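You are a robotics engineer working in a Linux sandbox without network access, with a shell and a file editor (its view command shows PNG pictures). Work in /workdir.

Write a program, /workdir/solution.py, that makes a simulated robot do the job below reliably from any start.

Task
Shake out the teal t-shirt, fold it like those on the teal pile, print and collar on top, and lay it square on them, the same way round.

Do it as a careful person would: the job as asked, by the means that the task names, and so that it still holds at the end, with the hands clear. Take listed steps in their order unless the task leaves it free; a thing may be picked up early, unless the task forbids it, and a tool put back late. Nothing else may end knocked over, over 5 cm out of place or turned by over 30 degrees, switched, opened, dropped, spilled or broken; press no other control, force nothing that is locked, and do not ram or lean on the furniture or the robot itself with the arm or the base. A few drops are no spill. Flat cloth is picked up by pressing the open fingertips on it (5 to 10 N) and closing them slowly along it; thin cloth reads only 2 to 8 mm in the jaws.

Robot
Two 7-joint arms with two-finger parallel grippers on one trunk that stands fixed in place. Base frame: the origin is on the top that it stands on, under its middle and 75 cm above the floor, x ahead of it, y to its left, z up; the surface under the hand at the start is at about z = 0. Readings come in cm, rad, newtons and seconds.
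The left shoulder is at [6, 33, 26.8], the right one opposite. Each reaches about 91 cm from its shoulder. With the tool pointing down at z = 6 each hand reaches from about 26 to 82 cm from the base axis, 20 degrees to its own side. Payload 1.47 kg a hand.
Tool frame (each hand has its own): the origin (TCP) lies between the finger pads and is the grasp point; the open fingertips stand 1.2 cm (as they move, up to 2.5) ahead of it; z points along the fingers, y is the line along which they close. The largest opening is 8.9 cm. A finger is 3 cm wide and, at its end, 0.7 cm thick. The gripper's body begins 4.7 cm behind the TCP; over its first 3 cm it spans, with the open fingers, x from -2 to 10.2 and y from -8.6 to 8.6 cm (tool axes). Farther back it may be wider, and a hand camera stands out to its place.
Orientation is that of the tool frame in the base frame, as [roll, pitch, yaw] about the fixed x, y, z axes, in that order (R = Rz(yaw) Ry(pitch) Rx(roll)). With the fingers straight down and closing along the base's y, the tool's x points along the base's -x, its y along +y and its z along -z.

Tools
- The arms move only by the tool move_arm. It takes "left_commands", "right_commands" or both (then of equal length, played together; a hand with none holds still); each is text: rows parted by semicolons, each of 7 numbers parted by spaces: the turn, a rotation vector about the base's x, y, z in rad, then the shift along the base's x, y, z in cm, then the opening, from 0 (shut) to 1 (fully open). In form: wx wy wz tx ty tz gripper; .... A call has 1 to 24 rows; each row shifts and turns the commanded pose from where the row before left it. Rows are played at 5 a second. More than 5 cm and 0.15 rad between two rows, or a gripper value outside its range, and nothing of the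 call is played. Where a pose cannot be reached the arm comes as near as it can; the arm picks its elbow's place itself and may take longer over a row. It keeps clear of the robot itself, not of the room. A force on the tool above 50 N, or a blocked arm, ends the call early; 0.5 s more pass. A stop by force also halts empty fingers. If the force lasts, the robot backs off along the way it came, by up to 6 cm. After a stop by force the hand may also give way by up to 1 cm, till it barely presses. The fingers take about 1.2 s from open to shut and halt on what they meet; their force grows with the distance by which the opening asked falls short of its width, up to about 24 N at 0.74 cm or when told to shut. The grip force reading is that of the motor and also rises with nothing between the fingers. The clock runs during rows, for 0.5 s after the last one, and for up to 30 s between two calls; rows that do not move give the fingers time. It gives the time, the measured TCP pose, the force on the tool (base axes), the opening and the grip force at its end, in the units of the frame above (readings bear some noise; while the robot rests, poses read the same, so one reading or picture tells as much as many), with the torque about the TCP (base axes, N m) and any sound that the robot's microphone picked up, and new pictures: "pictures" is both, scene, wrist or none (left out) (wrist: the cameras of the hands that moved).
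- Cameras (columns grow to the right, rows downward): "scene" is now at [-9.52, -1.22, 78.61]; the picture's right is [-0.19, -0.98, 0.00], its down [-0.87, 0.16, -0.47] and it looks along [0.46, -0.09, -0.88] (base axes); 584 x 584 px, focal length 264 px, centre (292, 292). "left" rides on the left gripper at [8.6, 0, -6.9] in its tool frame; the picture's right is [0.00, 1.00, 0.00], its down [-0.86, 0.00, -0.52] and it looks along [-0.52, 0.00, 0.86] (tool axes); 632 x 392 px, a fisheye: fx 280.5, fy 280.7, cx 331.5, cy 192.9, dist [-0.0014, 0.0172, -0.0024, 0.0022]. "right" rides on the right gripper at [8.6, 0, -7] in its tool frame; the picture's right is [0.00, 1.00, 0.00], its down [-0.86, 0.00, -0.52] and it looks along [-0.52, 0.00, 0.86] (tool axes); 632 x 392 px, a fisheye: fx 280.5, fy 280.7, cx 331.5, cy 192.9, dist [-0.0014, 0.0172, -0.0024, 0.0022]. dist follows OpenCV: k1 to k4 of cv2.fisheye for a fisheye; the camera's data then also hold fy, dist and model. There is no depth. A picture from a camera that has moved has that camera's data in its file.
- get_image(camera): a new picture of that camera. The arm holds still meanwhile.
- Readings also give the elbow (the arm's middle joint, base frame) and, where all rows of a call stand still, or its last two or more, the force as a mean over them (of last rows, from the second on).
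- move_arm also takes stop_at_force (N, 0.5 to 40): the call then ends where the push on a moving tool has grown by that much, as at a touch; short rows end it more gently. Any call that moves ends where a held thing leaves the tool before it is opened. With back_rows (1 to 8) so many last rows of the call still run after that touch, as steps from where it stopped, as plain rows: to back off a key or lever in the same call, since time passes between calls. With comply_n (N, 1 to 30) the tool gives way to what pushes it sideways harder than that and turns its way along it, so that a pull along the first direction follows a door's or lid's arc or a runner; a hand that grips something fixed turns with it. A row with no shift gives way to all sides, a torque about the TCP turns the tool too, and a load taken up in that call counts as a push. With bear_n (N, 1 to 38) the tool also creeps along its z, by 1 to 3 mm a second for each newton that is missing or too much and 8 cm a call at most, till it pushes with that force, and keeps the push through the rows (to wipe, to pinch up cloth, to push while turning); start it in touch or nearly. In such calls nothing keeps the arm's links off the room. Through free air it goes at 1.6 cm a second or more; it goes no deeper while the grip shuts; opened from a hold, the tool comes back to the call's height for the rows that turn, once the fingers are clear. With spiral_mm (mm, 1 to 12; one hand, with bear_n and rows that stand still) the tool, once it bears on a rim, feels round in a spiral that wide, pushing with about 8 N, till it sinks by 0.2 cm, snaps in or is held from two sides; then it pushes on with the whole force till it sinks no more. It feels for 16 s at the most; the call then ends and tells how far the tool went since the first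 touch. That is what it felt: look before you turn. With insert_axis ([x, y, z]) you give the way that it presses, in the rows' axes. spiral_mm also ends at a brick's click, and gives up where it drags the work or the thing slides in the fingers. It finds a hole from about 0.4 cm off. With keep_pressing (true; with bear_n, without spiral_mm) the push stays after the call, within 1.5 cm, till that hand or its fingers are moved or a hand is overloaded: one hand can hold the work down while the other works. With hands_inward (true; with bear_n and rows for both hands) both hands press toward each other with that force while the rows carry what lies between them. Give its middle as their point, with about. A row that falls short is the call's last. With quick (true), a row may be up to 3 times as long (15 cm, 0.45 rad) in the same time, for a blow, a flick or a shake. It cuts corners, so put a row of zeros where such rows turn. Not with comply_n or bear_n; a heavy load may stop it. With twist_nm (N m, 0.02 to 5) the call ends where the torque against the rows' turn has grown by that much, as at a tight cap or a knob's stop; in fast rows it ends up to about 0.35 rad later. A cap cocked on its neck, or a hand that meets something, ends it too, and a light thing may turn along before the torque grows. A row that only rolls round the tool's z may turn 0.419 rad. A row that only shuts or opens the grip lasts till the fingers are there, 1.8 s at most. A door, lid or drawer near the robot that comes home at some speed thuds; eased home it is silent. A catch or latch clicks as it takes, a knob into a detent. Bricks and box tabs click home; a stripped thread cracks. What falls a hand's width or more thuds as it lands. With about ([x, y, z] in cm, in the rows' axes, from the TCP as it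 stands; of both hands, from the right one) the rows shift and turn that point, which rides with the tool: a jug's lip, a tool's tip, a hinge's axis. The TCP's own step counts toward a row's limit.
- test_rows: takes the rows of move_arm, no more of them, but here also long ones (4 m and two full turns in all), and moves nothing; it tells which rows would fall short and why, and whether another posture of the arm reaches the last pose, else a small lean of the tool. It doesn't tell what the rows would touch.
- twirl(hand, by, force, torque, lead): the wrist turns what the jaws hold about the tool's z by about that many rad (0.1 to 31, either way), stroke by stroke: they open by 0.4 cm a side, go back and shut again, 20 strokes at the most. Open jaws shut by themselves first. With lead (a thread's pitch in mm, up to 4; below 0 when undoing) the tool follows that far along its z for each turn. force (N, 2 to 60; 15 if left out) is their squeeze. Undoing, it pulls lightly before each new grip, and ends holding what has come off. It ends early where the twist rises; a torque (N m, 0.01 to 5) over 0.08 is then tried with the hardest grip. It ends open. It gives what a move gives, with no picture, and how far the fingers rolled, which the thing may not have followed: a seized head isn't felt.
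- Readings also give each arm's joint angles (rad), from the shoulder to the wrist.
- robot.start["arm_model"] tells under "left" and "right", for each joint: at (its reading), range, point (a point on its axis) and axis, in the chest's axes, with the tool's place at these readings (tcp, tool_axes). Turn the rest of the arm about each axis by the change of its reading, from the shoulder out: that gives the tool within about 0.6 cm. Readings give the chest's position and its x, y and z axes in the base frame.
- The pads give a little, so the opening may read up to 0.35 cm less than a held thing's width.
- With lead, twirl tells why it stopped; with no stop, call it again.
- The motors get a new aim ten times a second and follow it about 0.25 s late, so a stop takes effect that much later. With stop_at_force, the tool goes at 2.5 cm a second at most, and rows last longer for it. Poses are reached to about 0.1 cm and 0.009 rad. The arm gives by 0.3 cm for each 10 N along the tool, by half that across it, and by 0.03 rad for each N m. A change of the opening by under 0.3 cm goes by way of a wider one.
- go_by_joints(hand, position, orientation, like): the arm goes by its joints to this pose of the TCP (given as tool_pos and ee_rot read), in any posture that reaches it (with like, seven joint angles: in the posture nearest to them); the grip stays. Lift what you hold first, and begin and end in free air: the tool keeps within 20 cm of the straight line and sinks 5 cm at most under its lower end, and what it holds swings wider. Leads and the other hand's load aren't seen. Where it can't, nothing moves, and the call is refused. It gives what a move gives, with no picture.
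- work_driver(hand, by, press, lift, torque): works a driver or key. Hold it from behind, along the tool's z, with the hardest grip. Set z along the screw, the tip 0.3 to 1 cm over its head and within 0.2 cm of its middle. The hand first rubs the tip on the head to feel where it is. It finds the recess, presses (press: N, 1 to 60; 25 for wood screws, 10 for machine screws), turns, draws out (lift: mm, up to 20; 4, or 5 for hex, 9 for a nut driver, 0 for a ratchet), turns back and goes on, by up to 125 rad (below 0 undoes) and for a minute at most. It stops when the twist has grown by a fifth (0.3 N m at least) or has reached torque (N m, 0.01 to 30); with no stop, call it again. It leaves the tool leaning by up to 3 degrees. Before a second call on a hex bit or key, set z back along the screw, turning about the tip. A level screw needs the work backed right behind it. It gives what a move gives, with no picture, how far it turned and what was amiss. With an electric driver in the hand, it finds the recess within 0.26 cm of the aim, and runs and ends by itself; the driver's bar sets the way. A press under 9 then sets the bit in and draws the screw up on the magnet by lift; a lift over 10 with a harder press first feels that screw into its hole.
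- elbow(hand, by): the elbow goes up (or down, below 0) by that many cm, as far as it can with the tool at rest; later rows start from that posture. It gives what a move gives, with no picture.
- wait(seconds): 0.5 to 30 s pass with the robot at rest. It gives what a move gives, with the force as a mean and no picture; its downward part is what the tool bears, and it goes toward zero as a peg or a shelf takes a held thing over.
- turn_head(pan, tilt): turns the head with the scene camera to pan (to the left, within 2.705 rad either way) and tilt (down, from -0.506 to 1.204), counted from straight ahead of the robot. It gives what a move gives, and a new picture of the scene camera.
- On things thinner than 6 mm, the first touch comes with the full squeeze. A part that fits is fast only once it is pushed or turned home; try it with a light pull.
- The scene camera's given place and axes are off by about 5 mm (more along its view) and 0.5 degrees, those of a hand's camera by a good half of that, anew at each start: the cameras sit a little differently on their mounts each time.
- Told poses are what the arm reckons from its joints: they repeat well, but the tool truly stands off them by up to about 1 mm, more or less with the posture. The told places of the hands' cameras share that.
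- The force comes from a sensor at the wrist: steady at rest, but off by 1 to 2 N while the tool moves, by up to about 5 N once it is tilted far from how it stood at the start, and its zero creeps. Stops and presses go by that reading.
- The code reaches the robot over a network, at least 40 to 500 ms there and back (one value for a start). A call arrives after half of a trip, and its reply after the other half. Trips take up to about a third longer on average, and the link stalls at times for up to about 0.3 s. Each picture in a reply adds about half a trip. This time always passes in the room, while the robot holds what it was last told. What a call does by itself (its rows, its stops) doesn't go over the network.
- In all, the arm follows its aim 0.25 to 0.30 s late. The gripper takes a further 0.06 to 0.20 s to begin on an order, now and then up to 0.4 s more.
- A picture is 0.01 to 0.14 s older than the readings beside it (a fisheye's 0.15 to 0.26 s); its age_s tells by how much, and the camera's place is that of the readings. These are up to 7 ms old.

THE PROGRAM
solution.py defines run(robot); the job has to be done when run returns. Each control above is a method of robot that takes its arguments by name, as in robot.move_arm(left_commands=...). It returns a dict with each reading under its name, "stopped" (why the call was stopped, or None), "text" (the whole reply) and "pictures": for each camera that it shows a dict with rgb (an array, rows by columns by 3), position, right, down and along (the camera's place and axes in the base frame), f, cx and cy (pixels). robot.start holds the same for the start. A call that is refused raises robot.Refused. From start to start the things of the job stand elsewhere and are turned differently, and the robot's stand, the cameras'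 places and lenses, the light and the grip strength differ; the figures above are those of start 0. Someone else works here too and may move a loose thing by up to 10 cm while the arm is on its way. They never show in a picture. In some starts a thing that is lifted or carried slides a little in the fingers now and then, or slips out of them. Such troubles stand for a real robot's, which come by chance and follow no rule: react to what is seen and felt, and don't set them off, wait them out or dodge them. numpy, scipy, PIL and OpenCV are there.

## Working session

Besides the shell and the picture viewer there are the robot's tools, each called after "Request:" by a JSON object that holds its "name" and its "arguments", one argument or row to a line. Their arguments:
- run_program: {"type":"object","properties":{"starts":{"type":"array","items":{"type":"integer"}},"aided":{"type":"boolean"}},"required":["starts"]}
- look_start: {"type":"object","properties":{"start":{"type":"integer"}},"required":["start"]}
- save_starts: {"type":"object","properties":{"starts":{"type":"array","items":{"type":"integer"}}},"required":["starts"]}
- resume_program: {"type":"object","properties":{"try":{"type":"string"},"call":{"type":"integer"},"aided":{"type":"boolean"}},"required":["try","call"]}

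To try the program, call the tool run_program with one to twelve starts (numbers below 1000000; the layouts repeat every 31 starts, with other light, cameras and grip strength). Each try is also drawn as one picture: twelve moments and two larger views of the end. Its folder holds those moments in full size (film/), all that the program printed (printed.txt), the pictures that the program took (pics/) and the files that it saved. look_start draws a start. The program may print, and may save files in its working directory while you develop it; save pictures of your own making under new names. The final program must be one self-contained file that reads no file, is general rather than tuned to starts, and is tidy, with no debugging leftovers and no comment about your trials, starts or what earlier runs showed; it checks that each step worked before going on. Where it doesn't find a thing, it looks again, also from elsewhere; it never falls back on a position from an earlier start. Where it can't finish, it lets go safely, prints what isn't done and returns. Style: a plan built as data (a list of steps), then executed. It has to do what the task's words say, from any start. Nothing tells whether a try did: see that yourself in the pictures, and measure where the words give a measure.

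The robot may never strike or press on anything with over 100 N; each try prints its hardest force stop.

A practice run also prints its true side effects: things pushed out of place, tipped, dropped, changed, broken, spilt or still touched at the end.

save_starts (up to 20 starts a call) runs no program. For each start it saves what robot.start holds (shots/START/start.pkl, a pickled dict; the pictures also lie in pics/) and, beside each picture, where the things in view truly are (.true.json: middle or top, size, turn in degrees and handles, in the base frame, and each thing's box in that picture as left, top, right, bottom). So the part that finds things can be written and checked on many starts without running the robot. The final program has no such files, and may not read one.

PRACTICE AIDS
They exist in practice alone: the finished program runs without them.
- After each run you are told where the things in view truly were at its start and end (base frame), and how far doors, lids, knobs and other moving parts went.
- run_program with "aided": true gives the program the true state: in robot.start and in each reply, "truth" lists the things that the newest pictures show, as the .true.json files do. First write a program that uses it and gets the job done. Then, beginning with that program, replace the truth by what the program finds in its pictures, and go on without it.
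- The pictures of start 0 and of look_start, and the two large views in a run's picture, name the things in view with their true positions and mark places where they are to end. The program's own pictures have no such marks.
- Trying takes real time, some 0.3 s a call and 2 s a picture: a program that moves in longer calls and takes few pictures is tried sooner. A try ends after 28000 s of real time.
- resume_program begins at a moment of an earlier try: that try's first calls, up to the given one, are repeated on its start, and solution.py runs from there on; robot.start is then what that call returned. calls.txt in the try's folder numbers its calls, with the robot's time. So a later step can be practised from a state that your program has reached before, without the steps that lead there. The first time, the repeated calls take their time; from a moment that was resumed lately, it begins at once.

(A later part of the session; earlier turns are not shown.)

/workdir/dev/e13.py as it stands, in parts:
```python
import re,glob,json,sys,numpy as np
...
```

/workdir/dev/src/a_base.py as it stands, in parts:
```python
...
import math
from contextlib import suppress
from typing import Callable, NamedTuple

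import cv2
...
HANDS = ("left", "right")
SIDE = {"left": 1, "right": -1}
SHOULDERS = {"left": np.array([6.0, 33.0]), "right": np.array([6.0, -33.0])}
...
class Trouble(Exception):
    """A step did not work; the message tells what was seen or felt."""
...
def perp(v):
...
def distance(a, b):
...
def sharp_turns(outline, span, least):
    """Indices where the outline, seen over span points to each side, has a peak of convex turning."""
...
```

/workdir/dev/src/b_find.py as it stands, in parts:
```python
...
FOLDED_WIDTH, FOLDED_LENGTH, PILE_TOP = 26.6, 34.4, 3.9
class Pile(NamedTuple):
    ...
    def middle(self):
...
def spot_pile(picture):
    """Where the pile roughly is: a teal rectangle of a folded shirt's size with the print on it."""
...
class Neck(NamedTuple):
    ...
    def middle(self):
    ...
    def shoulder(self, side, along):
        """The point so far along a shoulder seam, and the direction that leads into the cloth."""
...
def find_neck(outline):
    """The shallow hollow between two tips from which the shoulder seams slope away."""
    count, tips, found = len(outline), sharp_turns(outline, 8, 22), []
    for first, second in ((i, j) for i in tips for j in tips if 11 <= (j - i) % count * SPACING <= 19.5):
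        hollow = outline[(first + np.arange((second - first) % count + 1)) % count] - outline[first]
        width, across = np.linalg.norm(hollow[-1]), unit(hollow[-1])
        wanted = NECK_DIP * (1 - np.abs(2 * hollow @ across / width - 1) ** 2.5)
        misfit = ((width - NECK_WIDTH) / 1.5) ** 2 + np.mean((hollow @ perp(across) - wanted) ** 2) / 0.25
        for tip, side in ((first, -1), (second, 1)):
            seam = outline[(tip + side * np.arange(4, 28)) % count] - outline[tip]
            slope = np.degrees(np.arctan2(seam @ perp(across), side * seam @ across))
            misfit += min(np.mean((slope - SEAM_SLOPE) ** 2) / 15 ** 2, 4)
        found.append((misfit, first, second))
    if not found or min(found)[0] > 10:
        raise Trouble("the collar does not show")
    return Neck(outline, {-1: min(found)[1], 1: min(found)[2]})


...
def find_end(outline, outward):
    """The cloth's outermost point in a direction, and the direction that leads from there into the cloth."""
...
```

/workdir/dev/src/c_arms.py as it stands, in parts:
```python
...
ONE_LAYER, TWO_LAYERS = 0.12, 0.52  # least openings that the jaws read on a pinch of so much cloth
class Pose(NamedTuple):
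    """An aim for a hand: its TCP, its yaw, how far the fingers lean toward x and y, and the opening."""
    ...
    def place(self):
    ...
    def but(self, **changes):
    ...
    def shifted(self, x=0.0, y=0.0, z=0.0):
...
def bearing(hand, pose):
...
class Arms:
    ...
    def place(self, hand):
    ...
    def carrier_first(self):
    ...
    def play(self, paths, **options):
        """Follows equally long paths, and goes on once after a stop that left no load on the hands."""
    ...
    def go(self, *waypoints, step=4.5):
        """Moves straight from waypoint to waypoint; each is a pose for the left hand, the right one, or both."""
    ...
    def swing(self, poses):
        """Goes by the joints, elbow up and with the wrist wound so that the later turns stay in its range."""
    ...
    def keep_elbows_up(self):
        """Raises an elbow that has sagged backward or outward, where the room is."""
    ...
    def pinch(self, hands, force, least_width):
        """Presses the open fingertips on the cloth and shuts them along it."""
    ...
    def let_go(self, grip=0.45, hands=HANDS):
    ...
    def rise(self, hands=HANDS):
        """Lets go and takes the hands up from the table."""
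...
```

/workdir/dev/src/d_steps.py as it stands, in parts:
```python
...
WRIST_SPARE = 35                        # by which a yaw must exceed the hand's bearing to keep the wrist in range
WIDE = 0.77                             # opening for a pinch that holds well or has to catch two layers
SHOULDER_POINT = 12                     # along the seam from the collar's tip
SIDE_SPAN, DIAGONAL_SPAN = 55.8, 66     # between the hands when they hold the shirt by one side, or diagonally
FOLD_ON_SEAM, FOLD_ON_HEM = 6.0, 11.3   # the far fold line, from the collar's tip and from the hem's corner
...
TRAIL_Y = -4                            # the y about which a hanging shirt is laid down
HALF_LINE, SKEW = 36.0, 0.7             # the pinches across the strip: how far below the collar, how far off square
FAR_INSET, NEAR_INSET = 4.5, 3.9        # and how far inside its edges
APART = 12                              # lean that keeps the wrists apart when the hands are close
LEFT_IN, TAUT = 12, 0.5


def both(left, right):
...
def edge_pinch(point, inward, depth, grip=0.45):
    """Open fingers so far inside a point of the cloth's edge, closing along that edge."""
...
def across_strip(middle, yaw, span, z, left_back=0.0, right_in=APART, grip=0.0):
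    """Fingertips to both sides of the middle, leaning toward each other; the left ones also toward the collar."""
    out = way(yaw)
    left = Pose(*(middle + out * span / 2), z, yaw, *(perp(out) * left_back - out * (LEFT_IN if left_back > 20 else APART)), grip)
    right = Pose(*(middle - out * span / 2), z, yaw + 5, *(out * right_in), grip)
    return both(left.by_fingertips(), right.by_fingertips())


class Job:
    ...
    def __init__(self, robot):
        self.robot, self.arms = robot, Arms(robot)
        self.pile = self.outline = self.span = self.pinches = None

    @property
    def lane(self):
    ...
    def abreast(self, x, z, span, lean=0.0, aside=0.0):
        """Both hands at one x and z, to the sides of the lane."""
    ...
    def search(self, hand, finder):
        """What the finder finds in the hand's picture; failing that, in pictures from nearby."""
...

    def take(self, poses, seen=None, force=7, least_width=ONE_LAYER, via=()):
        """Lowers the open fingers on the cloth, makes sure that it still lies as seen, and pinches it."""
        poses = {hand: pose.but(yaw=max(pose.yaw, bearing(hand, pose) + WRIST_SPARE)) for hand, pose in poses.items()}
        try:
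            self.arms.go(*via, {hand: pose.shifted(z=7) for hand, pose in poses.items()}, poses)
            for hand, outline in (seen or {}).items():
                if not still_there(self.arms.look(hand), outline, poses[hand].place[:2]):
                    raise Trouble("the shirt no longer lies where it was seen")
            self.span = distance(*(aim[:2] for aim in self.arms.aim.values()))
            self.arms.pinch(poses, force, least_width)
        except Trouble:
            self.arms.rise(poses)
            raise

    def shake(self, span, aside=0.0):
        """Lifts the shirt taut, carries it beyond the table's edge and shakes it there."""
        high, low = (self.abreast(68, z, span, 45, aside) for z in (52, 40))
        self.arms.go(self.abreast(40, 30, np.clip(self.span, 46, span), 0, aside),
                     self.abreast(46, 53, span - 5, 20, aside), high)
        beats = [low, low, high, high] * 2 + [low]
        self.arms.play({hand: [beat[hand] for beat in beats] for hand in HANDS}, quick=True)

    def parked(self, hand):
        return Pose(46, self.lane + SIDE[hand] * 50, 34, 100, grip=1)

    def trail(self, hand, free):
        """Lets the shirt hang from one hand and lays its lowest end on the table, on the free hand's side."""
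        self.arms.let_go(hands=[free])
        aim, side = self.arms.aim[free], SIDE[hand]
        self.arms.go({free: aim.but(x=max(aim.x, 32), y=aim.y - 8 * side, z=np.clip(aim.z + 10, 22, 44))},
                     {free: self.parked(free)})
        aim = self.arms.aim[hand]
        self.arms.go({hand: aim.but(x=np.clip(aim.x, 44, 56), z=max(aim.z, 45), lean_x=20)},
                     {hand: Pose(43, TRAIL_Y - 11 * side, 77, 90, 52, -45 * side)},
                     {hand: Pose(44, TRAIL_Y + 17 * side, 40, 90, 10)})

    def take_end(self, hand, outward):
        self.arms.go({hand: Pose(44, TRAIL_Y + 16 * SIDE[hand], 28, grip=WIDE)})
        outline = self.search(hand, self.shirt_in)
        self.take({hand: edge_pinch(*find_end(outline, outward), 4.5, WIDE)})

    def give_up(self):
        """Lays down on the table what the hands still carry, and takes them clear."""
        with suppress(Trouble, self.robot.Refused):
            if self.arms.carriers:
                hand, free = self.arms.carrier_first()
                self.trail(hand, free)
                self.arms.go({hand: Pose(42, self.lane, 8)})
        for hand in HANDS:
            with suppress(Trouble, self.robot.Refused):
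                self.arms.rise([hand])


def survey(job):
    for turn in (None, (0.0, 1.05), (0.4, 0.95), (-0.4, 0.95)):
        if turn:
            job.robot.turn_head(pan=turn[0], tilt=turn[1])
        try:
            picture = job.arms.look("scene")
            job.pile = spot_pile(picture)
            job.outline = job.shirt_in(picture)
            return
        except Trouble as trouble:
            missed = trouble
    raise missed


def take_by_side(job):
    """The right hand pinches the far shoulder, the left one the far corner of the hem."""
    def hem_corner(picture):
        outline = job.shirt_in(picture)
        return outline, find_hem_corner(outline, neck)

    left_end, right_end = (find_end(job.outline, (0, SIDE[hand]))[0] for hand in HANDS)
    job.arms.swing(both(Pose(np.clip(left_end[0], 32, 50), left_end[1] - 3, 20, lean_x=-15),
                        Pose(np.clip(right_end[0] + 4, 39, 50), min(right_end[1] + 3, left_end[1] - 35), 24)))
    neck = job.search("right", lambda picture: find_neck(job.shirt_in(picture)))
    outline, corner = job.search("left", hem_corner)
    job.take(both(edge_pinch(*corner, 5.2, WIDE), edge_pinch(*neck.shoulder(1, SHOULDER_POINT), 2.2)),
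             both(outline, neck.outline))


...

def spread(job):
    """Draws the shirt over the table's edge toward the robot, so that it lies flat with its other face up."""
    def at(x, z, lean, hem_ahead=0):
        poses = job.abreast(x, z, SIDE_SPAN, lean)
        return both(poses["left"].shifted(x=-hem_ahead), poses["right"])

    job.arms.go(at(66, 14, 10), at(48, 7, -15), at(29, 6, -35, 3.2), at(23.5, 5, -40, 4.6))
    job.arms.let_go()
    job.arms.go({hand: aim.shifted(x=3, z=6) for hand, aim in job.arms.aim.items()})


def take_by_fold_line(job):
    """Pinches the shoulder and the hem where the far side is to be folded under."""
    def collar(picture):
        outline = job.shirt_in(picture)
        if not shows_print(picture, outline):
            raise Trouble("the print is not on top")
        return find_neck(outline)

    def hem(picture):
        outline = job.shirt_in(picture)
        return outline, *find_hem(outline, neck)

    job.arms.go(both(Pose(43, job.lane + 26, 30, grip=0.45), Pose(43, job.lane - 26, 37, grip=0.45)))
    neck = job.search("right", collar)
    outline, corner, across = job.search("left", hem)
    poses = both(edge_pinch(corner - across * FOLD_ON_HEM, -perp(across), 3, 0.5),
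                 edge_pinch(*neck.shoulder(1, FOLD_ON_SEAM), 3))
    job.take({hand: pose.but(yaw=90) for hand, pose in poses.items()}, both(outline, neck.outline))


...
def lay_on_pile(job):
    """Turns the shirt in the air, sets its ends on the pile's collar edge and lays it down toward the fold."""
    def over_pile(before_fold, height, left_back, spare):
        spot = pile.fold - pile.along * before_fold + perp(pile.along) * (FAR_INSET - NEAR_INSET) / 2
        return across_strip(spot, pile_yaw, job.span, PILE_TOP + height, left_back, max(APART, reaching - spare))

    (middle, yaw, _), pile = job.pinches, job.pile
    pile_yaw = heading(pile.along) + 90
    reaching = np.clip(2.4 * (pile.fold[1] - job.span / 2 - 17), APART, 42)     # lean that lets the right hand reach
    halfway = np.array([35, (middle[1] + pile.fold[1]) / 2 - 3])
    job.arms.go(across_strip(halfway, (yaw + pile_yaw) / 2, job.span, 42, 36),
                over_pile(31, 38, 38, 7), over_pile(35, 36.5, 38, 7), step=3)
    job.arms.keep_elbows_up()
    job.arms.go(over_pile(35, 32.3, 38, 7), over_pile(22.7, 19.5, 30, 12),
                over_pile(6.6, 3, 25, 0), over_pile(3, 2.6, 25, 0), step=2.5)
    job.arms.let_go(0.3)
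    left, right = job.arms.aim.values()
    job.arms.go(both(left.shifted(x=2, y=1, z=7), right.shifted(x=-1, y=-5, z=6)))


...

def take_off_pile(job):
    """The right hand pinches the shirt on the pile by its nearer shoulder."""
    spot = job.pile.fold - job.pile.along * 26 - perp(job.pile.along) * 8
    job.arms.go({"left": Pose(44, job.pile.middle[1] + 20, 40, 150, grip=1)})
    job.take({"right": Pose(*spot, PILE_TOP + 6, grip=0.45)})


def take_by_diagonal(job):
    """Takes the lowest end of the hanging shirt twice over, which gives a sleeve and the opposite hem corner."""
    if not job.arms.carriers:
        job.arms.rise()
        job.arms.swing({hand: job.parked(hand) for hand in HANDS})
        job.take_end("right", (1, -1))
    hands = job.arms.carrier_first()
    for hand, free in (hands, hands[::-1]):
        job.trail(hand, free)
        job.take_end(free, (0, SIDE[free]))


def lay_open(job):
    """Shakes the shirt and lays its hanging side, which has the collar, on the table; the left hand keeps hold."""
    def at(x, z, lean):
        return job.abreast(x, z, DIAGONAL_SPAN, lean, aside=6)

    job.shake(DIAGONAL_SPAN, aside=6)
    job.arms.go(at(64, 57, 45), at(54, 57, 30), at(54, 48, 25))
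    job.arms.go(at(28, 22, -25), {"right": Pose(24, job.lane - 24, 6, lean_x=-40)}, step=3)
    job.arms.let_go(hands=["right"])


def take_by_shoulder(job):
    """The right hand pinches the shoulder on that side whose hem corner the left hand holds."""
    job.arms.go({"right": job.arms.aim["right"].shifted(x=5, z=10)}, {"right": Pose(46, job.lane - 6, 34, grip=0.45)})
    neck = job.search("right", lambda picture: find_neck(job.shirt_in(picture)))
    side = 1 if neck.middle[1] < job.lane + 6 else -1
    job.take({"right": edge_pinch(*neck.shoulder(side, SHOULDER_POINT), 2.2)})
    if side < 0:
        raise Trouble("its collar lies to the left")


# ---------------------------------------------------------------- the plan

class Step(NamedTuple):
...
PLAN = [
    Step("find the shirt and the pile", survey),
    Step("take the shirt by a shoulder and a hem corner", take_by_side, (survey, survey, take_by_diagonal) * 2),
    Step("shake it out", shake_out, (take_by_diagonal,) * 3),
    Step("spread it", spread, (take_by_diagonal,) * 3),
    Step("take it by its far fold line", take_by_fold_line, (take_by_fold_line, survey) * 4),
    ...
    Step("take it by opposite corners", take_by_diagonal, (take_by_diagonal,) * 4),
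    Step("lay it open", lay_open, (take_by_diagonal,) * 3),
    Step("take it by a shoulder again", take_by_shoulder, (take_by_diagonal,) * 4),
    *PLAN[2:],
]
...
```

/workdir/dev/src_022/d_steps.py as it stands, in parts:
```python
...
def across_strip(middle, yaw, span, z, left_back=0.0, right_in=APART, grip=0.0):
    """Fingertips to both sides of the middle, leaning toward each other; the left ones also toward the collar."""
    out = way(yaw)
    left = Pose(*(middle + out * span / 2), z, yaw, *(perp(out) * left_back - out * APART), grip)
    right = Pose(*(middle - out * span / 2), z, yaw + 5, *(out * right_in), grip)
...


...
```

View /workdir/runs/023_start113/film.png

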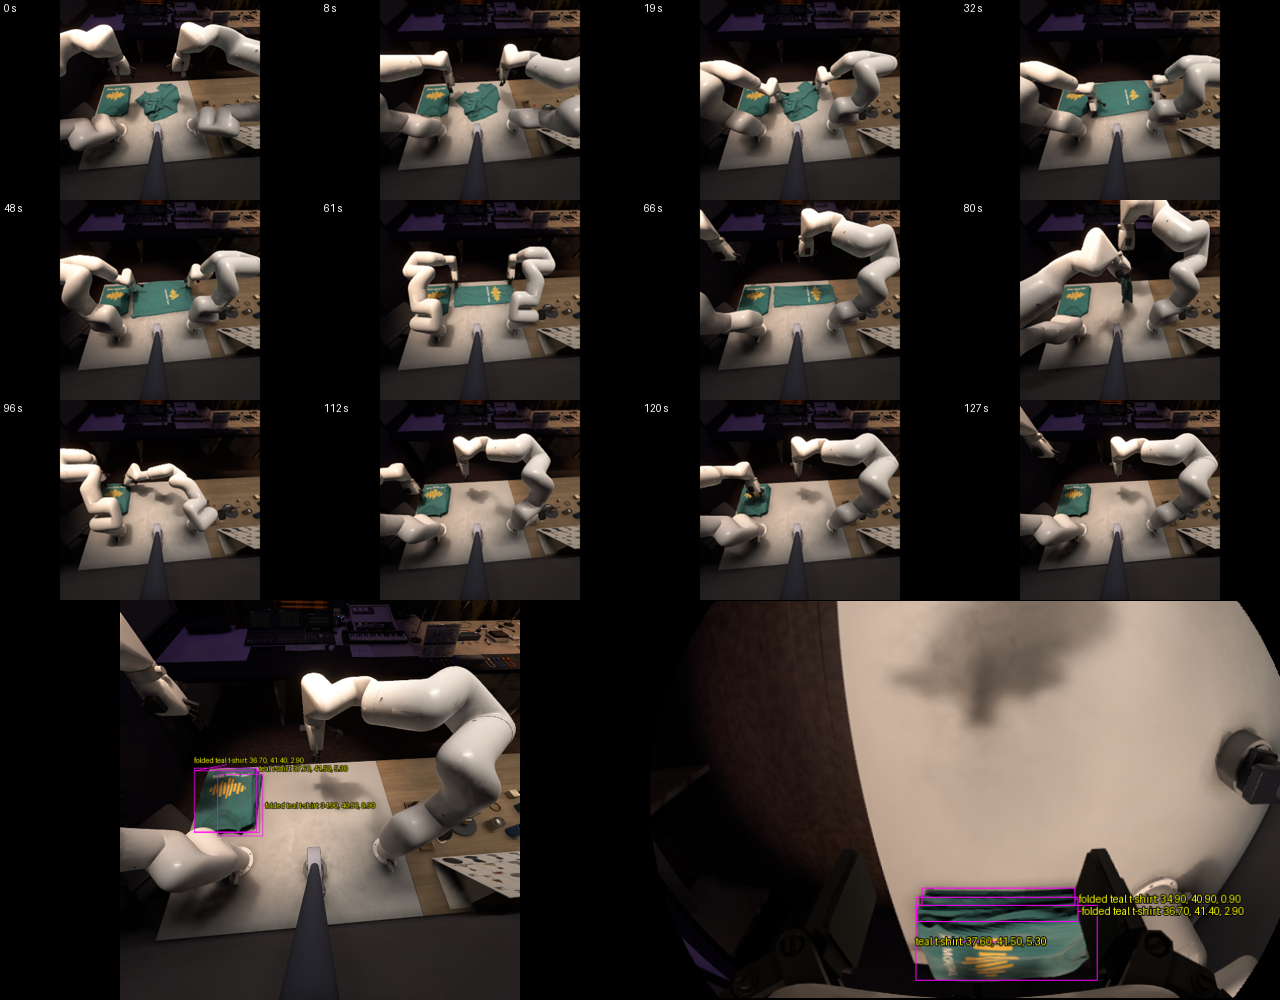

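```bash
cd /workdir/dev; cat e15.py; cat e12.py; python3 e17.py 23 105 106 107 108 111 114 | cut -c1-220
```

```text
"""edges from straight above each side"""
import re,glob,json,sys,numpy as np
from vw import *
G={}; exec(open('src/a_base.py').read()+open('src/b_find.py').read(),G)
np.set_printoptions(precision=1,suppress=True,linewidth=200)
run=int(sys.argv[1]); ims=[]; R=[]
al=np.array([np.cos(np.radians(1)),np.sin(np.radians(1))]); ac=G['perp'](al)
def profile(p,mid,side,z):
    o=G['outlines'](G['teal_mask'](G['top_view'](p,z))&G['filled'](G['Pile'](mid+al*17.2,al).corners(8)))[0]
    s,t=(o-mid)@al,(o-mid)@ac
    return np.array([(side*t[np.abs(s-k)<1.5]).max() for k in (15,9,3,-3,-9,-13)]),(side*t).max(),s.min(),s.max()
for d in sorted(glob.glob(f'/workdir/runs/{run:03d}_start*'),key=lambda d:int(d.split('start')[1])):
    s=d.split('start')[1]; log=open(d+'/log.txt').read()
    var=(re.findall(r'variant (.*)',log) or [''])[0]
    m=re.findall(r'pile \[([\d.]+), ([\d.]+)\]',log)
    if not m: continue
    yp=min((41.4,36.4,31.4),key=lambda y:abs(y-float(m[-1][1]))); mid=np.array([36.7,yp])
    P=[load(f) for f in sorted(glob.glob(d+'/pics/*_left.png'))]
    ov=[p for p in P if abs(p['position'][1]-yp)<4 and p['position'][2]>40]
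    sd={k:[p for p in P if abs(p['position'][1]-yp-14*k)<2.5 and 33<p['position'][2]<40 and p['position'][0]>48] for k in(-1,1)}
    if len(ov)<2 or not sd[1]: print(s,'incomplete'); continue
    l,lm,*_=profile(sd[1][-1],mid,1,5.5); r,rm,s0,s1=profile(sd[-1][-1],mid,-1,5.5)
    _,pl,p0,p1=profile(ov[0],mid,1,3.4); _,pr,_,_=profile(ov[0],mid,-1,3.4)
    _,_,s0,s1=profile(ov[-1],mid,1,4.6)
    T=[json.loads(x[9:]) for x in log.split('\n') if x.startswith('   truth')]
    nk=(np.array(T[-1]['neck'][:2])-mid)@ac if T else np.nan
    st=np.array(re.findall(r'\d+:(-[\d.]+)/([\d.]+)',log)[-5:],float); w=st[:,1]-st[:,0]
    print(s,var,'| L',l,'R',r,'max %.1f %.1f W %.1f (pile %.1f %.1f) s %.1f %.1f (%.1f %.1f) neck %.1f'%(lm,rm,lm+rm,pl,pr,s0,s1,p0,p1,nk),'strip',w[[0,2,4]],st[0])
    R.append(([float(x.split('=')[1]) for x in var.split()],[lm,rm,lm+rm,lm+rm-w[1],l[0]+r[0],nk]))
    im=np.ascontiguousarray(bright(topview(ov[-1],5.5,box=(14,60,yp-20,yp+20),res=9.),.6))
    cv2.rectangle(im,(int((20-13.25)*9),int((60-54.3)*9)),(int((20+13.25)*9),int((60-20)*9)),(255,0,0),1)
    ims.append(label(im,f'{s} {var}'))
save('v.jpg',grid(ims,4))
try:
    X=np.array([r[0] for r in R]); Y=np.array([r[1] for r in R]); print('mean  left right W flare Wfold neck',Y.mean(0),'sd',Y.std(0))
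    for k in range(X.shape[1]):
        hi=X[:,k]>X[:,k].min()
        if hi.any(): print(var.split()[k].split('=')[0],Y[hi].mean(0)-Y[~hi].mean(0))
except Exception as e: print(e)
import re,glob,json,sys,numpy as np
from vw import *
run=int(sys.argv[1]); ims=[]
np.set_printoptions(precision=1,suppress=True,linewidth=200)
for d in sorted(glob.glob(f'/workdir/runs/{run:03d}_start*'),key=lambda d:int(d.split('start')[1])):
    s=d.split('start')[1]; log=open(d+'/log.txt').read(); L=log.split('\n')
    var=(re.findall(r'variant (.*)',log) or [''])[0]
    W=[];p=''
    for l in L:
        m=re.match(r'#\d+ \[.*?\] (\S+) .*? w([\d.]+) .*? w([\d.]+)',l)
        if m and float(m[2])<1.2 and float(m[3])<1.2 and ('pinch' in l or m[1] in('spread','fold_sides','halve')):
            w=f'{m[2][2:]}/{m[3][2:]}'
            if 'pinch' in l: W.append('| '+w)
            elif not W[-1].endswith(w): W.append(w)
    f=[i for i,l in enumerate(L) if ' fold_sides :' in l]
    t=json.loads(L[f[3]+1][9:]) if len(f)>3 and 'truth' in L[f[3]+1] else None
    T=[json.loads(l[9:]) for l in L if l.startswith('   truth')]
    print(s,var,*W); print('   ',*[l[6:] for l in L if l.startswith('strip')], *(['| hemx %.1f %.1f neck %.1f'%(t['own_corners'][0][0],t['own_corners'][1][0],t['neck'][0]),'top',T[-1]['top_z']] if t else []))
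    for l in L:
        if re.match('Could|Not|REF|Trace',l) or 'STOP' in l: print('    ',l[:200])
    m=re.findall(r'pile \[([\d.]+), ([\d.]+)\]',log)
    if not m: continue
    y=float(m[-1][1])
    best=[f for f in sorted(glob.glob(d+'/pics/*_left.png')) if abs(load(f)['position'][1]-y)<4 and load(f)['position'][2]>40]
    if len(best)<2: continue
    im=np.ascontiguousarray(bright(topview(load(best[-1]),5.0,box=(14,60,y-20,y+20),res=9.),.6))
    cv2.rectangle(im,(int((20-13.25)*9),int((60-54.3)*9)),(int((20+13.25)*9),int((60-20)*9)),(255,0,0),1)
    ims.append(label(im,f'{s} {var}'))
save('v.jpg',grid(ims,4))
== 105
   Could not spread it: induced.
   Could not take it by opposite corners: the cloth has slipped out of the right hand.
   Could not take it by opposite corners: no teal t-shirt in view.
   Could not take it by opposite corners: no teal t-shirt in view.
   Could not take it by opposite corners: no teal t-shirt in view.
   Could not take it by opposite corners: no teal t-shirt in view.
== 106
   Could not spread it: induced.
   20 52.2 take_by_diagonal [44. 13. 40.] 0.32 [ 47. -23.   3.] 0.79  l:hemB 4 r:neck 6  hemA[34,9,0] hemB[43,16,40] slA[53,3,1] slB[45,-6,0] neck[48,-17,0]
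   32 79.8 take_by_diagonal [45. -2.  3.] 1.21 [ 44. -21.  40.] 0.65  l:hemB 3 r:neck 5  hemA[35,-9,0] hemB[46,-5,0] slA[44,-17,2] slB[48,-20,23] neck[46,-18,35]
   Could not lay it open: the cloth has slipped out of the left hand.
   44 111.1 take_by_diagonal [42.  2.  3.] 1.01 [ 44. -21.  40.] 0.40  l:hemB 1 r:neck 7  hemA[48,-2,1] hemB[42,1,0] slA[43,-5,6] slB[45,-25,13] neck[48,-16,34]
   52 135.1 take_by_diagonal [44. 13. 40.] 0.85 [41. -9.  3.] 0.85  l:hemB 1 r:neck 2  hemA[48,10,34] hemB[44,13,38] slA[49,9,0] slB[48,0,0] neck[41,-8,0]
   Could not take it by a shoulder again: the collar does not show.
== 107
   Could not fold its sides under: induced.
   30 62.5 take_by_diagonal [44. 13. 40.] 0.32 [ 46. -14.   3.] 1.09  l:hemA 11 r:slA 1  hemA[45,19,28] hemB[48,16,3] slA[46,-15,0] slB[52,-7,0] neck[38,-12,1]
   38 85.0 take_by_diagonal [46.  2.  3.] 0.61 [ 44. -21.  40.] 0.99  l:hemA 5 r:slA 1  hemA[46,7,2] hemB[45,-11,0] slA[44,-22,37] slB[39,-11,1] neck[43,-23,33]
   47 112.2 take_by_shoulder [28. 29. 22.] 0.45 [38.  7.  3.] 0.45  l:hemA 6 r:hemB 6  hemA[28,34,22] hemB[43,9,0] slA[23,-34,1] slB[38,-4,0] neck[16,-29,0]
   Could not take it by a shoulder again: its collar lies to the left.
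   55 132.1 take_by_diagonal [36.  2.  3.] 0.72 [ 44. -21.  40.] 0.40  l:slB 2 r:hemB 7  hemA[36,-14,2] hemB[48,-24,32] slA[49,-8,2] slB[36,5,0] neck[46,-1,1]
   63 152.9 take_by_diagonal [44. 13. 40.] 0.67 [52. -6.  3.] 0.72  l:slB 2 r:hemB 5  hemA[49,10,0] hemB[55,-2,0] slA[42,-3,0] slB[45,15,37] neck[38,12,6]
   72 181.1 take_by_shoulder [28. 30. 22.] 0.45 [38.  7.  3.] 0.45  l:slB 2 r:neck 5  hemA[36,-4,1] hemB[23,-25,0] slA[44,-22,0] slB[27,32,19] neck[40,12,0]
   Could not take it by a shoulder again: its collar lies to the left.
== 108
   Could not take the shirt by a shoulder and a hem corner: induced.
   9 17.6 take_by_diagonal [46. 41. 34.] 8.87 [ 48. -20.   3.] 0.68  l:hemB 39 r:slA 6  hemA[21,1,0] hemB[32,21,0] slA[50,-15,2] slB[12,6,0] neck[28,-23,0]
   17 36.0 take_by_diagonal [34.  4.  3.] 0.65 [ 44. -21.  40.] 0.65  l:hemA 5 r:slA 9  hemA[33,9,2] hemB[53,-8,0] slA[48,-24,30] slB[45,-11,0] neck[43,-25,20]
   25 55.9 take_by_diagonal [44. 13. 40.] 0.61 [ 44. -22.   3.] 0.75  l:hemA 5 r:slA 5  hemA[45,17,39] hemB[48,8,0] slA[41,-26,2] slB[55,0,1] neck[53,-12,0]
   34 81.6 take_by_shoulder [28. 30. 22.] 0.51 [ 44. -14.   3.] 0.41  l:hemA 4 r:slB 17  hemA[29,34,20] hemB[38,5,0] slA[23,-38,2] slB[54,-1,0] neck[32,-27,0]
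   Could not take it by its far fold line: the print is not on top.
   Could not take it by its far fold line: the print is not on top.
   Could not take the shirt by a shoulder and a hem corner: stopped in row 2 (left hand): the force on the tool passed its limit at 50 N (the readings ar
   79 135.1 take_by_side [50. 57.  3.] 3.26 [16. 20.  3.] 0.51  l:hemB 33 r:hemA 1  hemA[16,21,0] hemB[54,25,1] slA[62,-29,-12] slB[36,-29,1] neck[37,-42,0]
   Could not shake it out: stopped in row 13 (right hand): the arm was blocked; the commanded pose is now the measured one.
   Could not take it by opposite corners: the left hand fell short of its aim.
   Could not take it by opposite corners: the left hand fell short of its aim.
   Could not take it by opposite corners: the left hand fell short of its aim.
   Could not take it by opposite corners: the left hand fell short of its aim.
   Could not take it by opposite corners: the left hand fell short of its aim.
== 111
   Could not fold its sides under: induced.
   31 67.9 take_by_diagonal [47.  7.  3.] 0.88 [ 44. -21.  40.] 0.40  l:hemA 3 r:neck 10  hemA[48,9,0] hemB[37,5,0] slA[42,-14,0] slB[52,-22,14] neck[41,-25,28]
   39 90.7 take_by_diagonal [44. 13. 40.] 0.80 [44. -8.  4.] 1.28  l:hemA 3 r:neck 2  hemA[45,16,37] hemB[46,10,11] slA[42,-3,0] slB[49,3,0] neck[44,-6,0]
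   Could not lay it open: the left hand fell short of its aim.
   Could not take it by opposite corners: the left hand fell short of its aim.
   53 121.0 take_by_diagonal [40. -4.  3.] 0.92 [ 44. -21.  40.] 1.00  l:hemA 4 r:neck 3  hemA[40,1,1] hemB[46,-11,0] slA[43,-20,22] slB[50,-23,24] neck[45,-19,35]
   61 142.5 take_by_diagonal [44. 13. 40.] 0.84 [36. -8.  3.] 0.76  l:hemA 4 r:slA 7  hemA[44,17,38] hemB[51,14,4] slA[42,-4,0] slB[49,4,0] neck[43,-10,2]
   70 167.0 take_by_shoulder [28. 24. 22.] 0.76 [38.  2.  3.] 0.36  l:hemA 4 r:hemB 8  hemA[26,28,19] hemB[40,9,0] slA[20,-33,1] slB[47,1,0] neck[24,-27,0]
   Could not take it by a shoulder again: its collar lies to the left.
== 114
   Could not spread it: induced.
   20 46.0 take_by_diagonal [44. 13. 40.] 0.25 [ 40. -26.   3.] 0.72  l:hemB 4 r:neck 7  hemA[37,6,0] hemB[44,16,39] slA[49,-6,3] slB[43,-11,0] neck[44,-20,0]
   30 67.7 take_by_diagonal [42.  1.  3.] 0.88 [ 44. -21.  40.] 0.55  l:hemB 6 r:neck 6  hemA[50,-4,0] hemB[36,2,0] slA[48,-11,3] slB[48,-25,21] neck[48,-21,32]
   39 93.0 take_by_shoulder [28. 25. 22.] 0.47 [21. 12.  3.] 0.72  l:hemB 10 r:slA 14  hemA[47,11,0] hemB[24,29,12] slA[35,7,0] slB[22,-22,0] neck[24,-5,3]
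   Could not take it by a shoulder again: its collar lies to the left.
   Could not take it by opposite corners: no teal t-shirt in view.
   Could not take it by opposite corners: no teal t-shirt in view.
   Could not take it by opposite corners: no teal t-shirt in view.
```

```bash
cd /workdir/dev; python3 e15.py 23 2>&1 | cut -c1-260; python3 e13.py 23 2>&1 | cut -c1-220 | tail -20; python3 e15.py 23 >/dev/null 2>&1
```

```text
113  | L [13.9 13.7 13.8 14.1 14.  13.8] R [14.1 14.  13.7 13.8 13.7 13.4] max 14.1 14.1 W 28.2 (pile 14.1 13.5) s -18.5 17.8 (-16.8 17.9) neck 0.4 strip [23.7 25.3 26.3] [-12.   11.7]
115 LEFT_I=28 | L [13.4 13.4 13.5 13.7 13.7 13.4] R [14.6 14.5 14.2 14.1 14.  14.6] max 13.7 14.6 W 28.3 (pile 13.6 14.1) s -18.7 18.1 (-16.5 18.1) neck -2.1 strip [22.8 24.3 25.1] [-10.7  12.1]
116 FAR_IN=3.7 NEAR_I=3.4 | L [13.6 13.5 13.5 13.9 13.8 13.6] R [14.6 14.5 14.2 14.1 14.1 14.3] max 14.0 14.6 W 28.5 (pile 13.9 14.1) s -19.8 17.9 (-17.0 18.0) neck -1.6 strip [23.6 25.9 24.9] [-12.2  11.4]
117 LEFT_I=28 FAR_IN=3.7 NEAR_I=3.4 | L [13.9 13.8 13.7 13.9 14.  13.9] R [14.2 14.2 13.9 13.8 13.9 13.9] max 14.0 14.2 W 28.3 (pile 14.2 13.4) s -18.6 17.9 (-16.6 18.1) neck 0.7 strip [22.4 24.9 25.2] [-11.4  11. ]
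118 TAUT=1.5 | L [13.9 13.8 13.8 14.4 14.3 13.6] R [13.9 13.8 13.7 13.8 13.5 13.3] max 14.5 13.9 W 28.4 (pile 13.9 13.5) s -17.3 18.1 (-16.6 18.0) neck -0.2 strip [23.7 24.5 24.7] [-12.2  11.5]
119 LEFT_I=28 TAUT=1.5 | L [13.8 13.8 14.  14.1 14.2 14.1] R [14.4 14.3 14.1 14.6 15.1 15.1] max 14.2 15.1 W 29.3 (pile 14.1 13.7) s -18.2 18.0 (-17.0 17.9) neck -1.4 strip [24.5 25.8 26.3] [-11.4  13.1]
setting an array element with a sequence. The requested array has an inhomogeneous shape after 1 dimensions. The detected shape was (6,) + inhomogeneous part.
113 far [ 16.6 -12.4  16.7  12.7] near [-15.3 -13.1 -16.9  11.4] W 25.1 24.5 neck [-16.6   0.4] hem [-13.8  -5.1] [-14.5   4.5] top 7.6 pilefold ('54.43', '42.0') 
115 far [ 16.5 -12.4  16.2  12.2] near [-15.9 -14.3 -17.2   9.7] W 24.6 24.0 neck [-17.1  -2.1] hem [-11.5  -6. ] [-12.6   3.4] top 7.8 pilefold ('54.57', '41.5') LEFT_I=28
116 far [ 16.3 -12.6  15.4  11.9] near [-15.7 -13.7 -16.4  10.4] W 24.5 24.1 neck [-17.   -1.6] hem [-13.7  -8. ] [-13.8   5.8] top 7.9 pilefold ('54.49', '41.43') FAR_IN=3.7 NEAR_I=3.4
117 far [ 16.7 -11.8  16.4  11.9] near [-15.4 -13.4 -20.    7.7] W 23.7 21.2 neck [-17.4   0.7] hem [-11.2  -5.5] [-12.4   5.9] top 7.9 pilefold ('54.54', '42.04') LEFT_I=28 FAR_IN=3.7 NEAR_I=3.4
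118 far [ 16.7 -12.   17.4  12.5] near [-15.4 -13.5 -16.1  13.1] W 24.5 26.6 neck [-16.3  -0.2] hem [-14.3  -6.4] [-14.1   5.8] top 8.0 pilefold ('54.48', '42.06') TAUT=1.5
119 far [ 16.7 -13.   16.1  12.3] near [-15.2 -14.6 -15.7  10.5] W 25.3 25.1 neck [-17.1  -1.4] hem [-15.1  -6.6] [-12.9   5.1] top 8.1 pilefold ('54.33', '41.67') LEFT_I=28 TAUT=1.5
```

View /workdir/view/v.jpg

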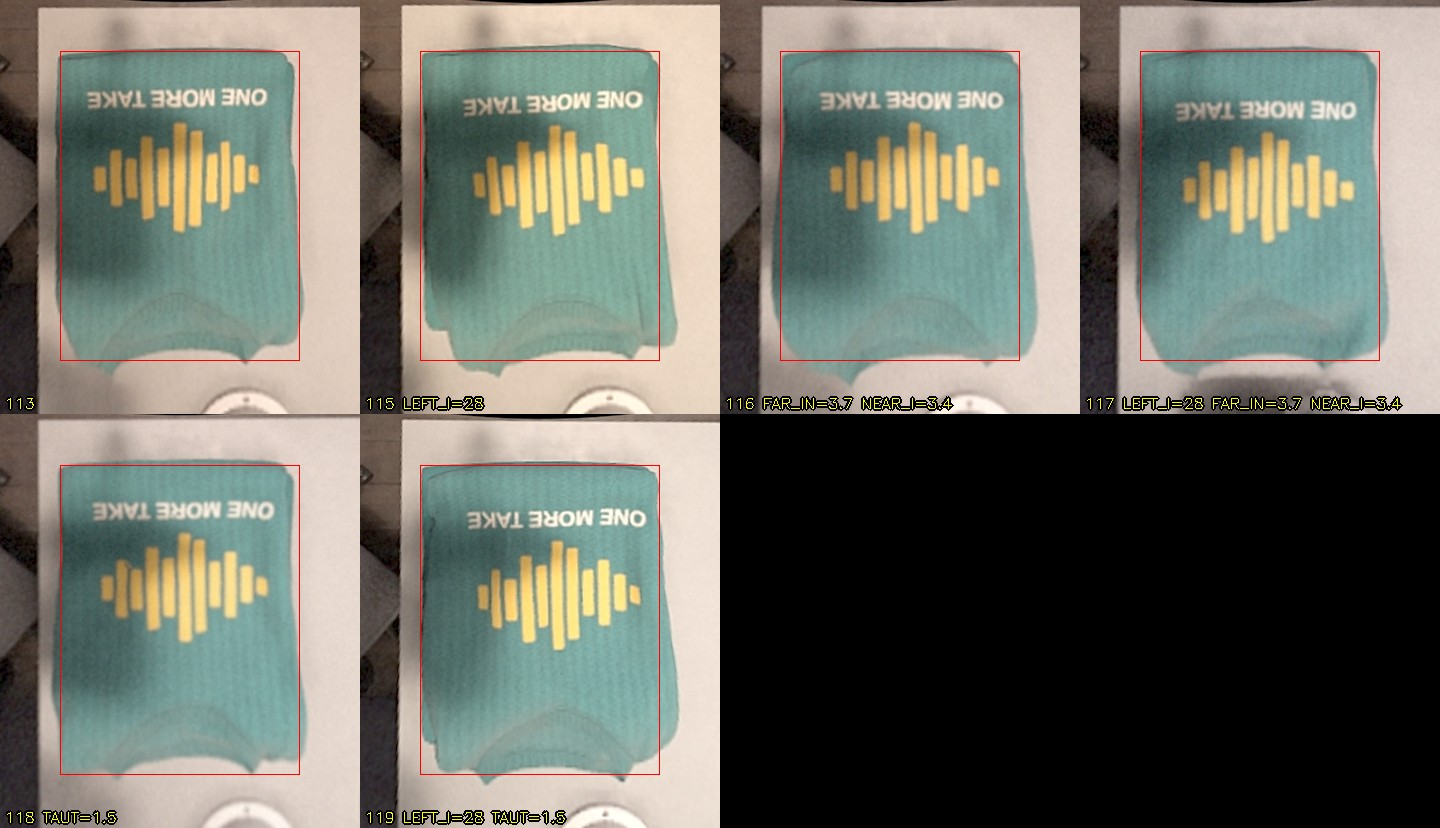

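```bash
cd /workdir/dev; rm -rf src_023; cp -r src src_023; python3 - <<'P'
import re
p='src/d_steps.py'; s=open(p).read()
def rep(a,b,n=1):
    global s
    assert s.count(a)>=1,(a,s.count(a))
    if n==1: assert s.count(a)==1,(a,s.count(a))
    s=s.replace(a,b)
rep("SIDE_SPAN, DIAGONAL_SPAN = 55.8, 66     #","SIDE_SPAN, DIAGONAL_SPAN = 55.8, 60     #")
rep("HALF_LINE, SKEW = 36.0, 0.7 ","HALF_LINE, SKEW = 36.0, 1.0 ")
rep("LEFT_IN, TAUT = 12, 0.5\n","TAUT = 1.0                              # by which the hands draw apart to keep the half line straight\n")
rep("*(perp(out) * left_back - out * (LEFT_IN if left_back > 20 else APART)), grip)","*(perp(out) * left_back - out * APART), grip)")
rep("""over_pile(31, 38, 38, 7), over_pile(35, 36.5, 38, 7), step=3)""","""over_pile(31, 38, 38, 7), over_pile(34.5, 36.5, 38, 7), step=3)""")
rep("""over_pile(35, 32.3, 38, 7), over_pile(22.7, 19.5, 30, 12),
                over_pile(6.6, 3, 25, 0), over_pile(3, 2.6, 25, 0), step=2.5)""","""over_pile(34.5, 32.3, 38, 7), over_pile(22.2, 19.5, 30, 12),
                over_pile(6.1, 3, 25, 0), over_pile(2.5, 2.6, 25, 0), step=2.5)""")
rep("            job.pile = spot_pile(picture)\n","            job.pile = job.pile or spot_pile(picture)\n")

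# take: guard
rep('''        poses = {hand: pose.but(yaw=max(pose.yaw, bearing(hand, pose) + WRIST_SPARE)) for hand, pose in poses.items()}
        try:''','''        if not all(self.may_pinch(hand, pose) for hand, pose in poses.items()):
            raise Trouble("the place to pinch is off the free part of the table")
        poses = {hand: pose.but(yaw=max(pose.yaw, bearing(hand, pose) + WRIST_SPARE)) for hand, pose in poses.items()}
        try:''')
rep('''    def take(self, poses,''','''    def may_pinch(self, hand, pose):
        """Whether the pose is ahead of the hand's own arm, and clear of the pile and of what stands to the right."""
        ahead = distance(pose.place[:2], SHOULDERS[hand]) > 20 and abs(bearing(hand, pose)) < 65
        return ahead and -46 < pose.y - self.lane < 35.5

    def take(self, poses,''')
rep('''    job.take(both(edge_pinch(*corner, 5.2, WIDE), edge_pinch(*neck.shoulder(1, SHOULDER_POINT), 2.2)),
             both(outline, neck.outline))
''','''    left, right = edge_pinch(*corner, 5.2, WIDE), edge_pinch(*neck.shoulder(1, SHOULDER_POINT), 2.2)
    if left.y - right.y < 25 or distance(left.place, right.place) > SIDE_SPAN + 6:
        raise Trouble("the shoulder and the corner do not belong to one side")
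    job.take(both(left, right), both(outline, neck.outline))
''')
# shake / draw
a=s.index('    def shake(self'); b=s.index('    def parked(self')
s=s[:a]+'''    def shake(self, span):
        """Lifts the shirt taut, carries it beyond the table's edge and shakes it there."""
        high, low = (self.abreast(68, z, span, 45) for z in (52, 40))
        self.arms.go(self.abreast(40, 30, np.clip(self.span, 46, span)), self.abreast(46, 53, span - 5, 20), high)
        beats = [low, low, high, high] * 2 + [low]
        self.arms.play({hand: [beat[hand] for beat in beats] for hand in HANDS}, quick=True)

    def draw_in(self, span, hands=HANDS):
        """Draws the shirt over the table's edge toward the robot, which lays it flat; these hands then let go."""
        def at(x, z, lean, left_ahead=0):
            poses = self.abreast(x, z, span, lean)
            return both(poses["left"].shifted(x=-left_ahead), poses["right"])

        self.arms.go(at(66, 14, 10), at(48, 7, -15), at(29, 6, -35, 3.2), at(23.5, 5, -40, 4.6))
        self.arms.let_go(hands=hands)
        self.arms.go({hand: self.arms.aim[hand].shifted(x=3, z=6) for hand in hands})

'''+s[b:]
a=s.index('    def trail(self'); b=s.index('    def give_up(self')
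s=s[:a]+'''    def trail(self, hand, free):
        """Lets the shirt hang from one hand and lays its lowest end on the table, on the free hand's side."""
        self.arms.let_go(hands=[free])
        aim, side = self.arms.aim[free], SIDE[hand]
        self.arms.go({free: aim.but(x=max(aim.x, 32), y=aim.y - 8 * side, z=np.clip(aim.z + 10, 22, 44))},
                     {free: self.parked(free)})
        aim = self.arms.aim[hand]
        self.arms.go({hand: aim.but(x=np.clip(aim.x, 44, 64), z=max(aim.z, 62 if aim.x > 56 else 45), lean_x=35)},
                     {hand: Pose(43, TRAIL_Y - 11 * side, 77, 90, 52, -45 * side)},
                     {hand: Pose(44, TRAIL_Y + 17 * side, 40, 90, 10)})
        self.arms.keep_elbows_up()

    def take_end(self, hand, outward):
        self.arms.go({hand: Pose(44, TRAIL_Y + 16 * SIDE[hand], 28, grip=WIDE)})
        outline = self.search(hand, self.shirt_in)
        self.take({hand: edge_pinch(*find_end(outline, outward), 4.5, WIDE)})

'''+s[b:]
a=s.index('def spread(job)'); b=s.index('def take_by_fold_line')
s=s[:a]+'''def spread(job):
    job.draw_in(SIDE_SPAN)


'''+s[b:]
a=s.index('def take_off_pile'); b=s.index('# ---------------------------------------------------------------- the plan')
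s=s[:a]+'''def take_off_pile(job):
    """The right hand pinches the shirt on the pile by its nearer shoulder."""
    spot = job.pile.fold - job.pile.along * 26 - perp(job.pile.along) * 8
    pose = Pose(*spot, PILE_TOP + 6, 110, grip=0.45)
    job.arms.go({"left": Pose(44, job.pile.middle[1] + 20, 40, 150, grip=1)})
    job.arms.go({"right": pose.shifted(z=7)}, {"right": pose})
    job.arms.pinch(["right"], 7, ONE_LAYER)


def take_by_diagonal(job):
    """The free hand takes the lowest end of the hanging shirt, which is opposite the corner that it hangs from."""
    hand_overs = [job.arms.carrier_first()]
    if not job.arms.carriers:
        hand_overs = [("right", "left"), ("left", "right")]
        job.arms.rise()
        job.arms.swing({hand: job.parked(hand) for hand in HANDS})
        job.take_end("right", (1, next(job.ends)))
    for hand, free in hand_overs:
        job.trail(hand, free)
        job.take_end(free, (0, SIDE[free]))


def spread_diagonal(job):
    """Lays the shirt down folded along its diagonal; the right hand keeps hold."""
    job.shake(DIAGONAL_SPAN)
    job.draw_in(DIAGONAL_SPAN, ["left"])


def take_other_corner(job):
    """The left hand pinches the hem's corner that lies away from the diagonal."""
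    job.arms.go({"left": Pose(44, job.lane + 16, 34, grip=WIDE)})
    outline = job.search("left", job.shirt_in)
    job.take({"left": edge_pinch(*find_end(outline, (1, 0.85)), 4.5, WIDE)})


def spread_roughly(job):
    span = np.clip(job.span + 3, 46, SIDE_SPAN)
    job.shake(span)
    job.draw_in(span)
    job.arms.go({hand: job.parked(hand) for hand in HANDS})


'''+s[b:]
rep('''        self.pile = self.outline = self.span = self.pinches = None
''','''        self.pile = self.outline = self.span = self.pinches = None
        self.ends = cycle((-1, 1))      # the side from which a crumpled shirt is picked up, try by try
''')
rep('''    Step("lay it open", lay_open, (take_by_diagonal,) * 3),
    Step("take it by a shoulder again", take_by_shoulder, (take_by_diagonal,) * 4),
    *PLAN[2:],''','''    Step("spread it from these", spread_diagonal, (take_by_diagonal,) * 3),
    Step("take the other corner of its hem", take_other_corner, (take_other_corner, take_by_diagonal) * 2),
    Step("spread it roughly", spread_roughly, (take_by_diagonal,) * 3),
    *PLAN,''')
open(p,'w').write(s)
p='src/a_base.py'; s=open(p).read()
rep("from contextlib import suppress\n","from contextlib import suppress\nfrom itertools import cycle\n")
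open(p,'w').write(s)
p='src/b_find.py'; s=open(p).read()
rep('''    count, tips, found = len(outline), sharp_turns(outline, 8, 22), []
''','''    count, found = len(outline), []
    tips = [tip for tip in sharp_turns(outline, 8, 22) if outline[tip, 1] < outline[:, 1].min() + 15]
''')
rep('"""The shallow hollow between two tips from which the shoulder seams slope away."""','"""The shallow hollow at the shirt\'s right end, between two tips from which the shoulder seams slope away."""')
open(p,'w').write(s)
P
grep -n "fell short" -B8 -A4 src/c_arms.py | head -40; grep -v '^   ' ../runs/023_start111/log.txt | sed -n '/lay_open/,+6p' | cut -c1-260 | head -20; cat e16.py | head -40
```

```text
92-            self.check_hold()
93-            if stop := self.reading["stopped"]:
94-                if resumed or "blocked" in stop or any(np.linalg.norm(self.reading[h + "_force"]) > 12 for h in paths):
95-                    raise Trouble(stop)
96-                resumed, size = True, min(path.index(self.aim[hand]) for hand, path in paths.items())
97-            else:
98-                for hand in paths:
99-                    if distance(self.place(hand), self.aim[hand].place) > 3:
100:                        raise Trouble(f"the {hand} hand fell short of its aim")
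101-            paths = {hand: path[size:] for hand, path in paths.items()}
102-
103-    def go(self, *waypoints, step=4.5):
104-        """Moves straight from waypoint to waypoint; each is a pose for the left hand, the right one, or both."""
#40 [95.1/2280] lay_open : l[67.6 20.9 52.1] w0.72 F[ -0.2 -32.5  -0.8] e[12 32 56] q7 -1.3 r[ 68.  -38.8  51.8] w1.12 F[ 0.5 32.  -0.7] e[ 12 -34  56] q7 1.3 
Could not lay it open: the left hand fell short of its aim.
#41 [96.6/2326] take_by_diagonal : l[68.5 27.3 51.8] w4.04 F[ 0.  -0.1  0. ] e[12 32 56] q7 -1.3 r[ 67.8 -42.   51.6] w1.08 F[ 0.5 -0.2 -1.8] e[ 12 -34  56] q7 1.3 
Could not take it by opposite corners: the left hand fell short of its aim.
#42 [97.4/2341] take_by_diagonal : l[68.  24.2 52. ] w4.04 F[0.6 0.3 0.1] e[12 32 56] q7 -1.3 r[ 67.8 -42.   51.6] w1.08 F[ 0.6 -0.4 -2.4] e[ 12 -34  56] q7 1.3 
#43 [100.9/2391] take_by_diagonal : l[46.  35.1 33.9] w8.84 F[ 0.  -0.1  0.1] e[ 3 34 56] q7 -1.4 r[ 67.8 -42.   51.6] w1.08 F[ 0.2 -0.3 -2.1] e[ 12 -34  56] q7 1.3 
#44 [104.5/2458] take_by_diagonal : l[46.  35.1 33.9] w8.84 F[-0.2  0.   0.1] e[ 3 34 56] q7 -1.4 r[46.  -4.2 71.1] w1.04 F[ 0.4 -0.4 -2.1] e[  2 -31  56] q7 2.0 
#62 [147.2/3225] lay_open : l[68. 24. 52.] w0.84 F[ 0.3 -2.8 -0.6] e[12 32 56] q7 -1.3 r[ 67.8 -41.9  51.6] w0.72 F[ 0.3  2.6 -1.2] e[ 12 -34  56] q7 1.3 
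#63 [149.7/3278] lay_open : l[67.9 24.2 40.5] w0.80 F[ 0.  -2.7  1.2] e[11 32 56] q7 -1.2 r[ 67.9 -42.   40.3] w0.72 F[-0.1  1.6  0.4] e[ 11 -34  56] q7 1.2 
#64 [152.2/3324] lay_open : l[54.  24.1 47.6] w0.80 F[ 0.  -2.2 -0.4] e[ 4 33 57] q7 -1.3 r[ 54.  -41.8  47.7] w0.72 F[-0.6  1.5 -0.8] e[  4 -33  56] q7 1.4 
#65 [156.8/3405] lay_open : l[28.1 24.1 21.9] w0.76 F[-0.1 -1.5 -1. ] e[-1 36 56] q7 -1.3 r[ 24.  -38.9   5.9] w0.68 F[0.1 1.2 0.2] e[ 11 -34  56] q7 1.5 
#66 [158.3/3426] lay_open : l[28.1 24.1 21.9] w0.76 F[-0.1 -0.4 -0.5] e[-1 36 56] q7 -1.3 r[ 24.1 -38.9   6. ] w4.00 F[ 0.1  0.  -0.1] e[ 11 -34  56] q7 1.5 
#67 [160.9/3458] take_by_shoulder : l[28.1 24.1 21.9] w0.76 F[ 0.2 -0.3 -0.6] e[-1 36 56] q7 -1.3 r[ 46.  -20.9  34. ] w4.00 F[ 0.3  0.1 -0.5] e[  5 -32  56] q7 1.8 
#68 take_by_shoulder look right
"""e16.py RUN starts: all scene/right pictures after the first 'Could', as top views"""
import re,sys
from vw import *
run=int(sys.argv[1]); cams=sys.argv[2].split(','); ims=[]
for s in sys.argv[3:]:
    d=f'/workdir/runs/{run:03d}_start{s}'
    L=[l for l in open(d+'/log.txt').read().split('\n') if not l.startswith('   truth')]
    k=next(i for i,l in enumerate(L) if l.startswith('Could'))
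    looks={c:[(i,l) for i,l in enumerate(L) if re.match(r'#\d+ \S+ look '+c,l)] for c in cams}
    sel=[]
    for c in cams:
        F=sorted(glob.glob(d+f'/pics/*_{c}.png'))[1:]
        if len(F)!=len(looks[c]): print(s,c,len(F),len(looks[c])); continue
        sel+=[(i,l,f) for (i,l),f in zip(looks[c],F) if i>k]
    for i,l,f in sorted(sel):
        p=load(f)
        if p['position'][2]<25: continue
        ims.append(label(bright(topview(p,.4,box=(5,70,-85,45),res=3.),.6),s+' '+l.replace('look ','')))
print(len(ims)); save('v.jpg',grid(ims[:28],4))
```

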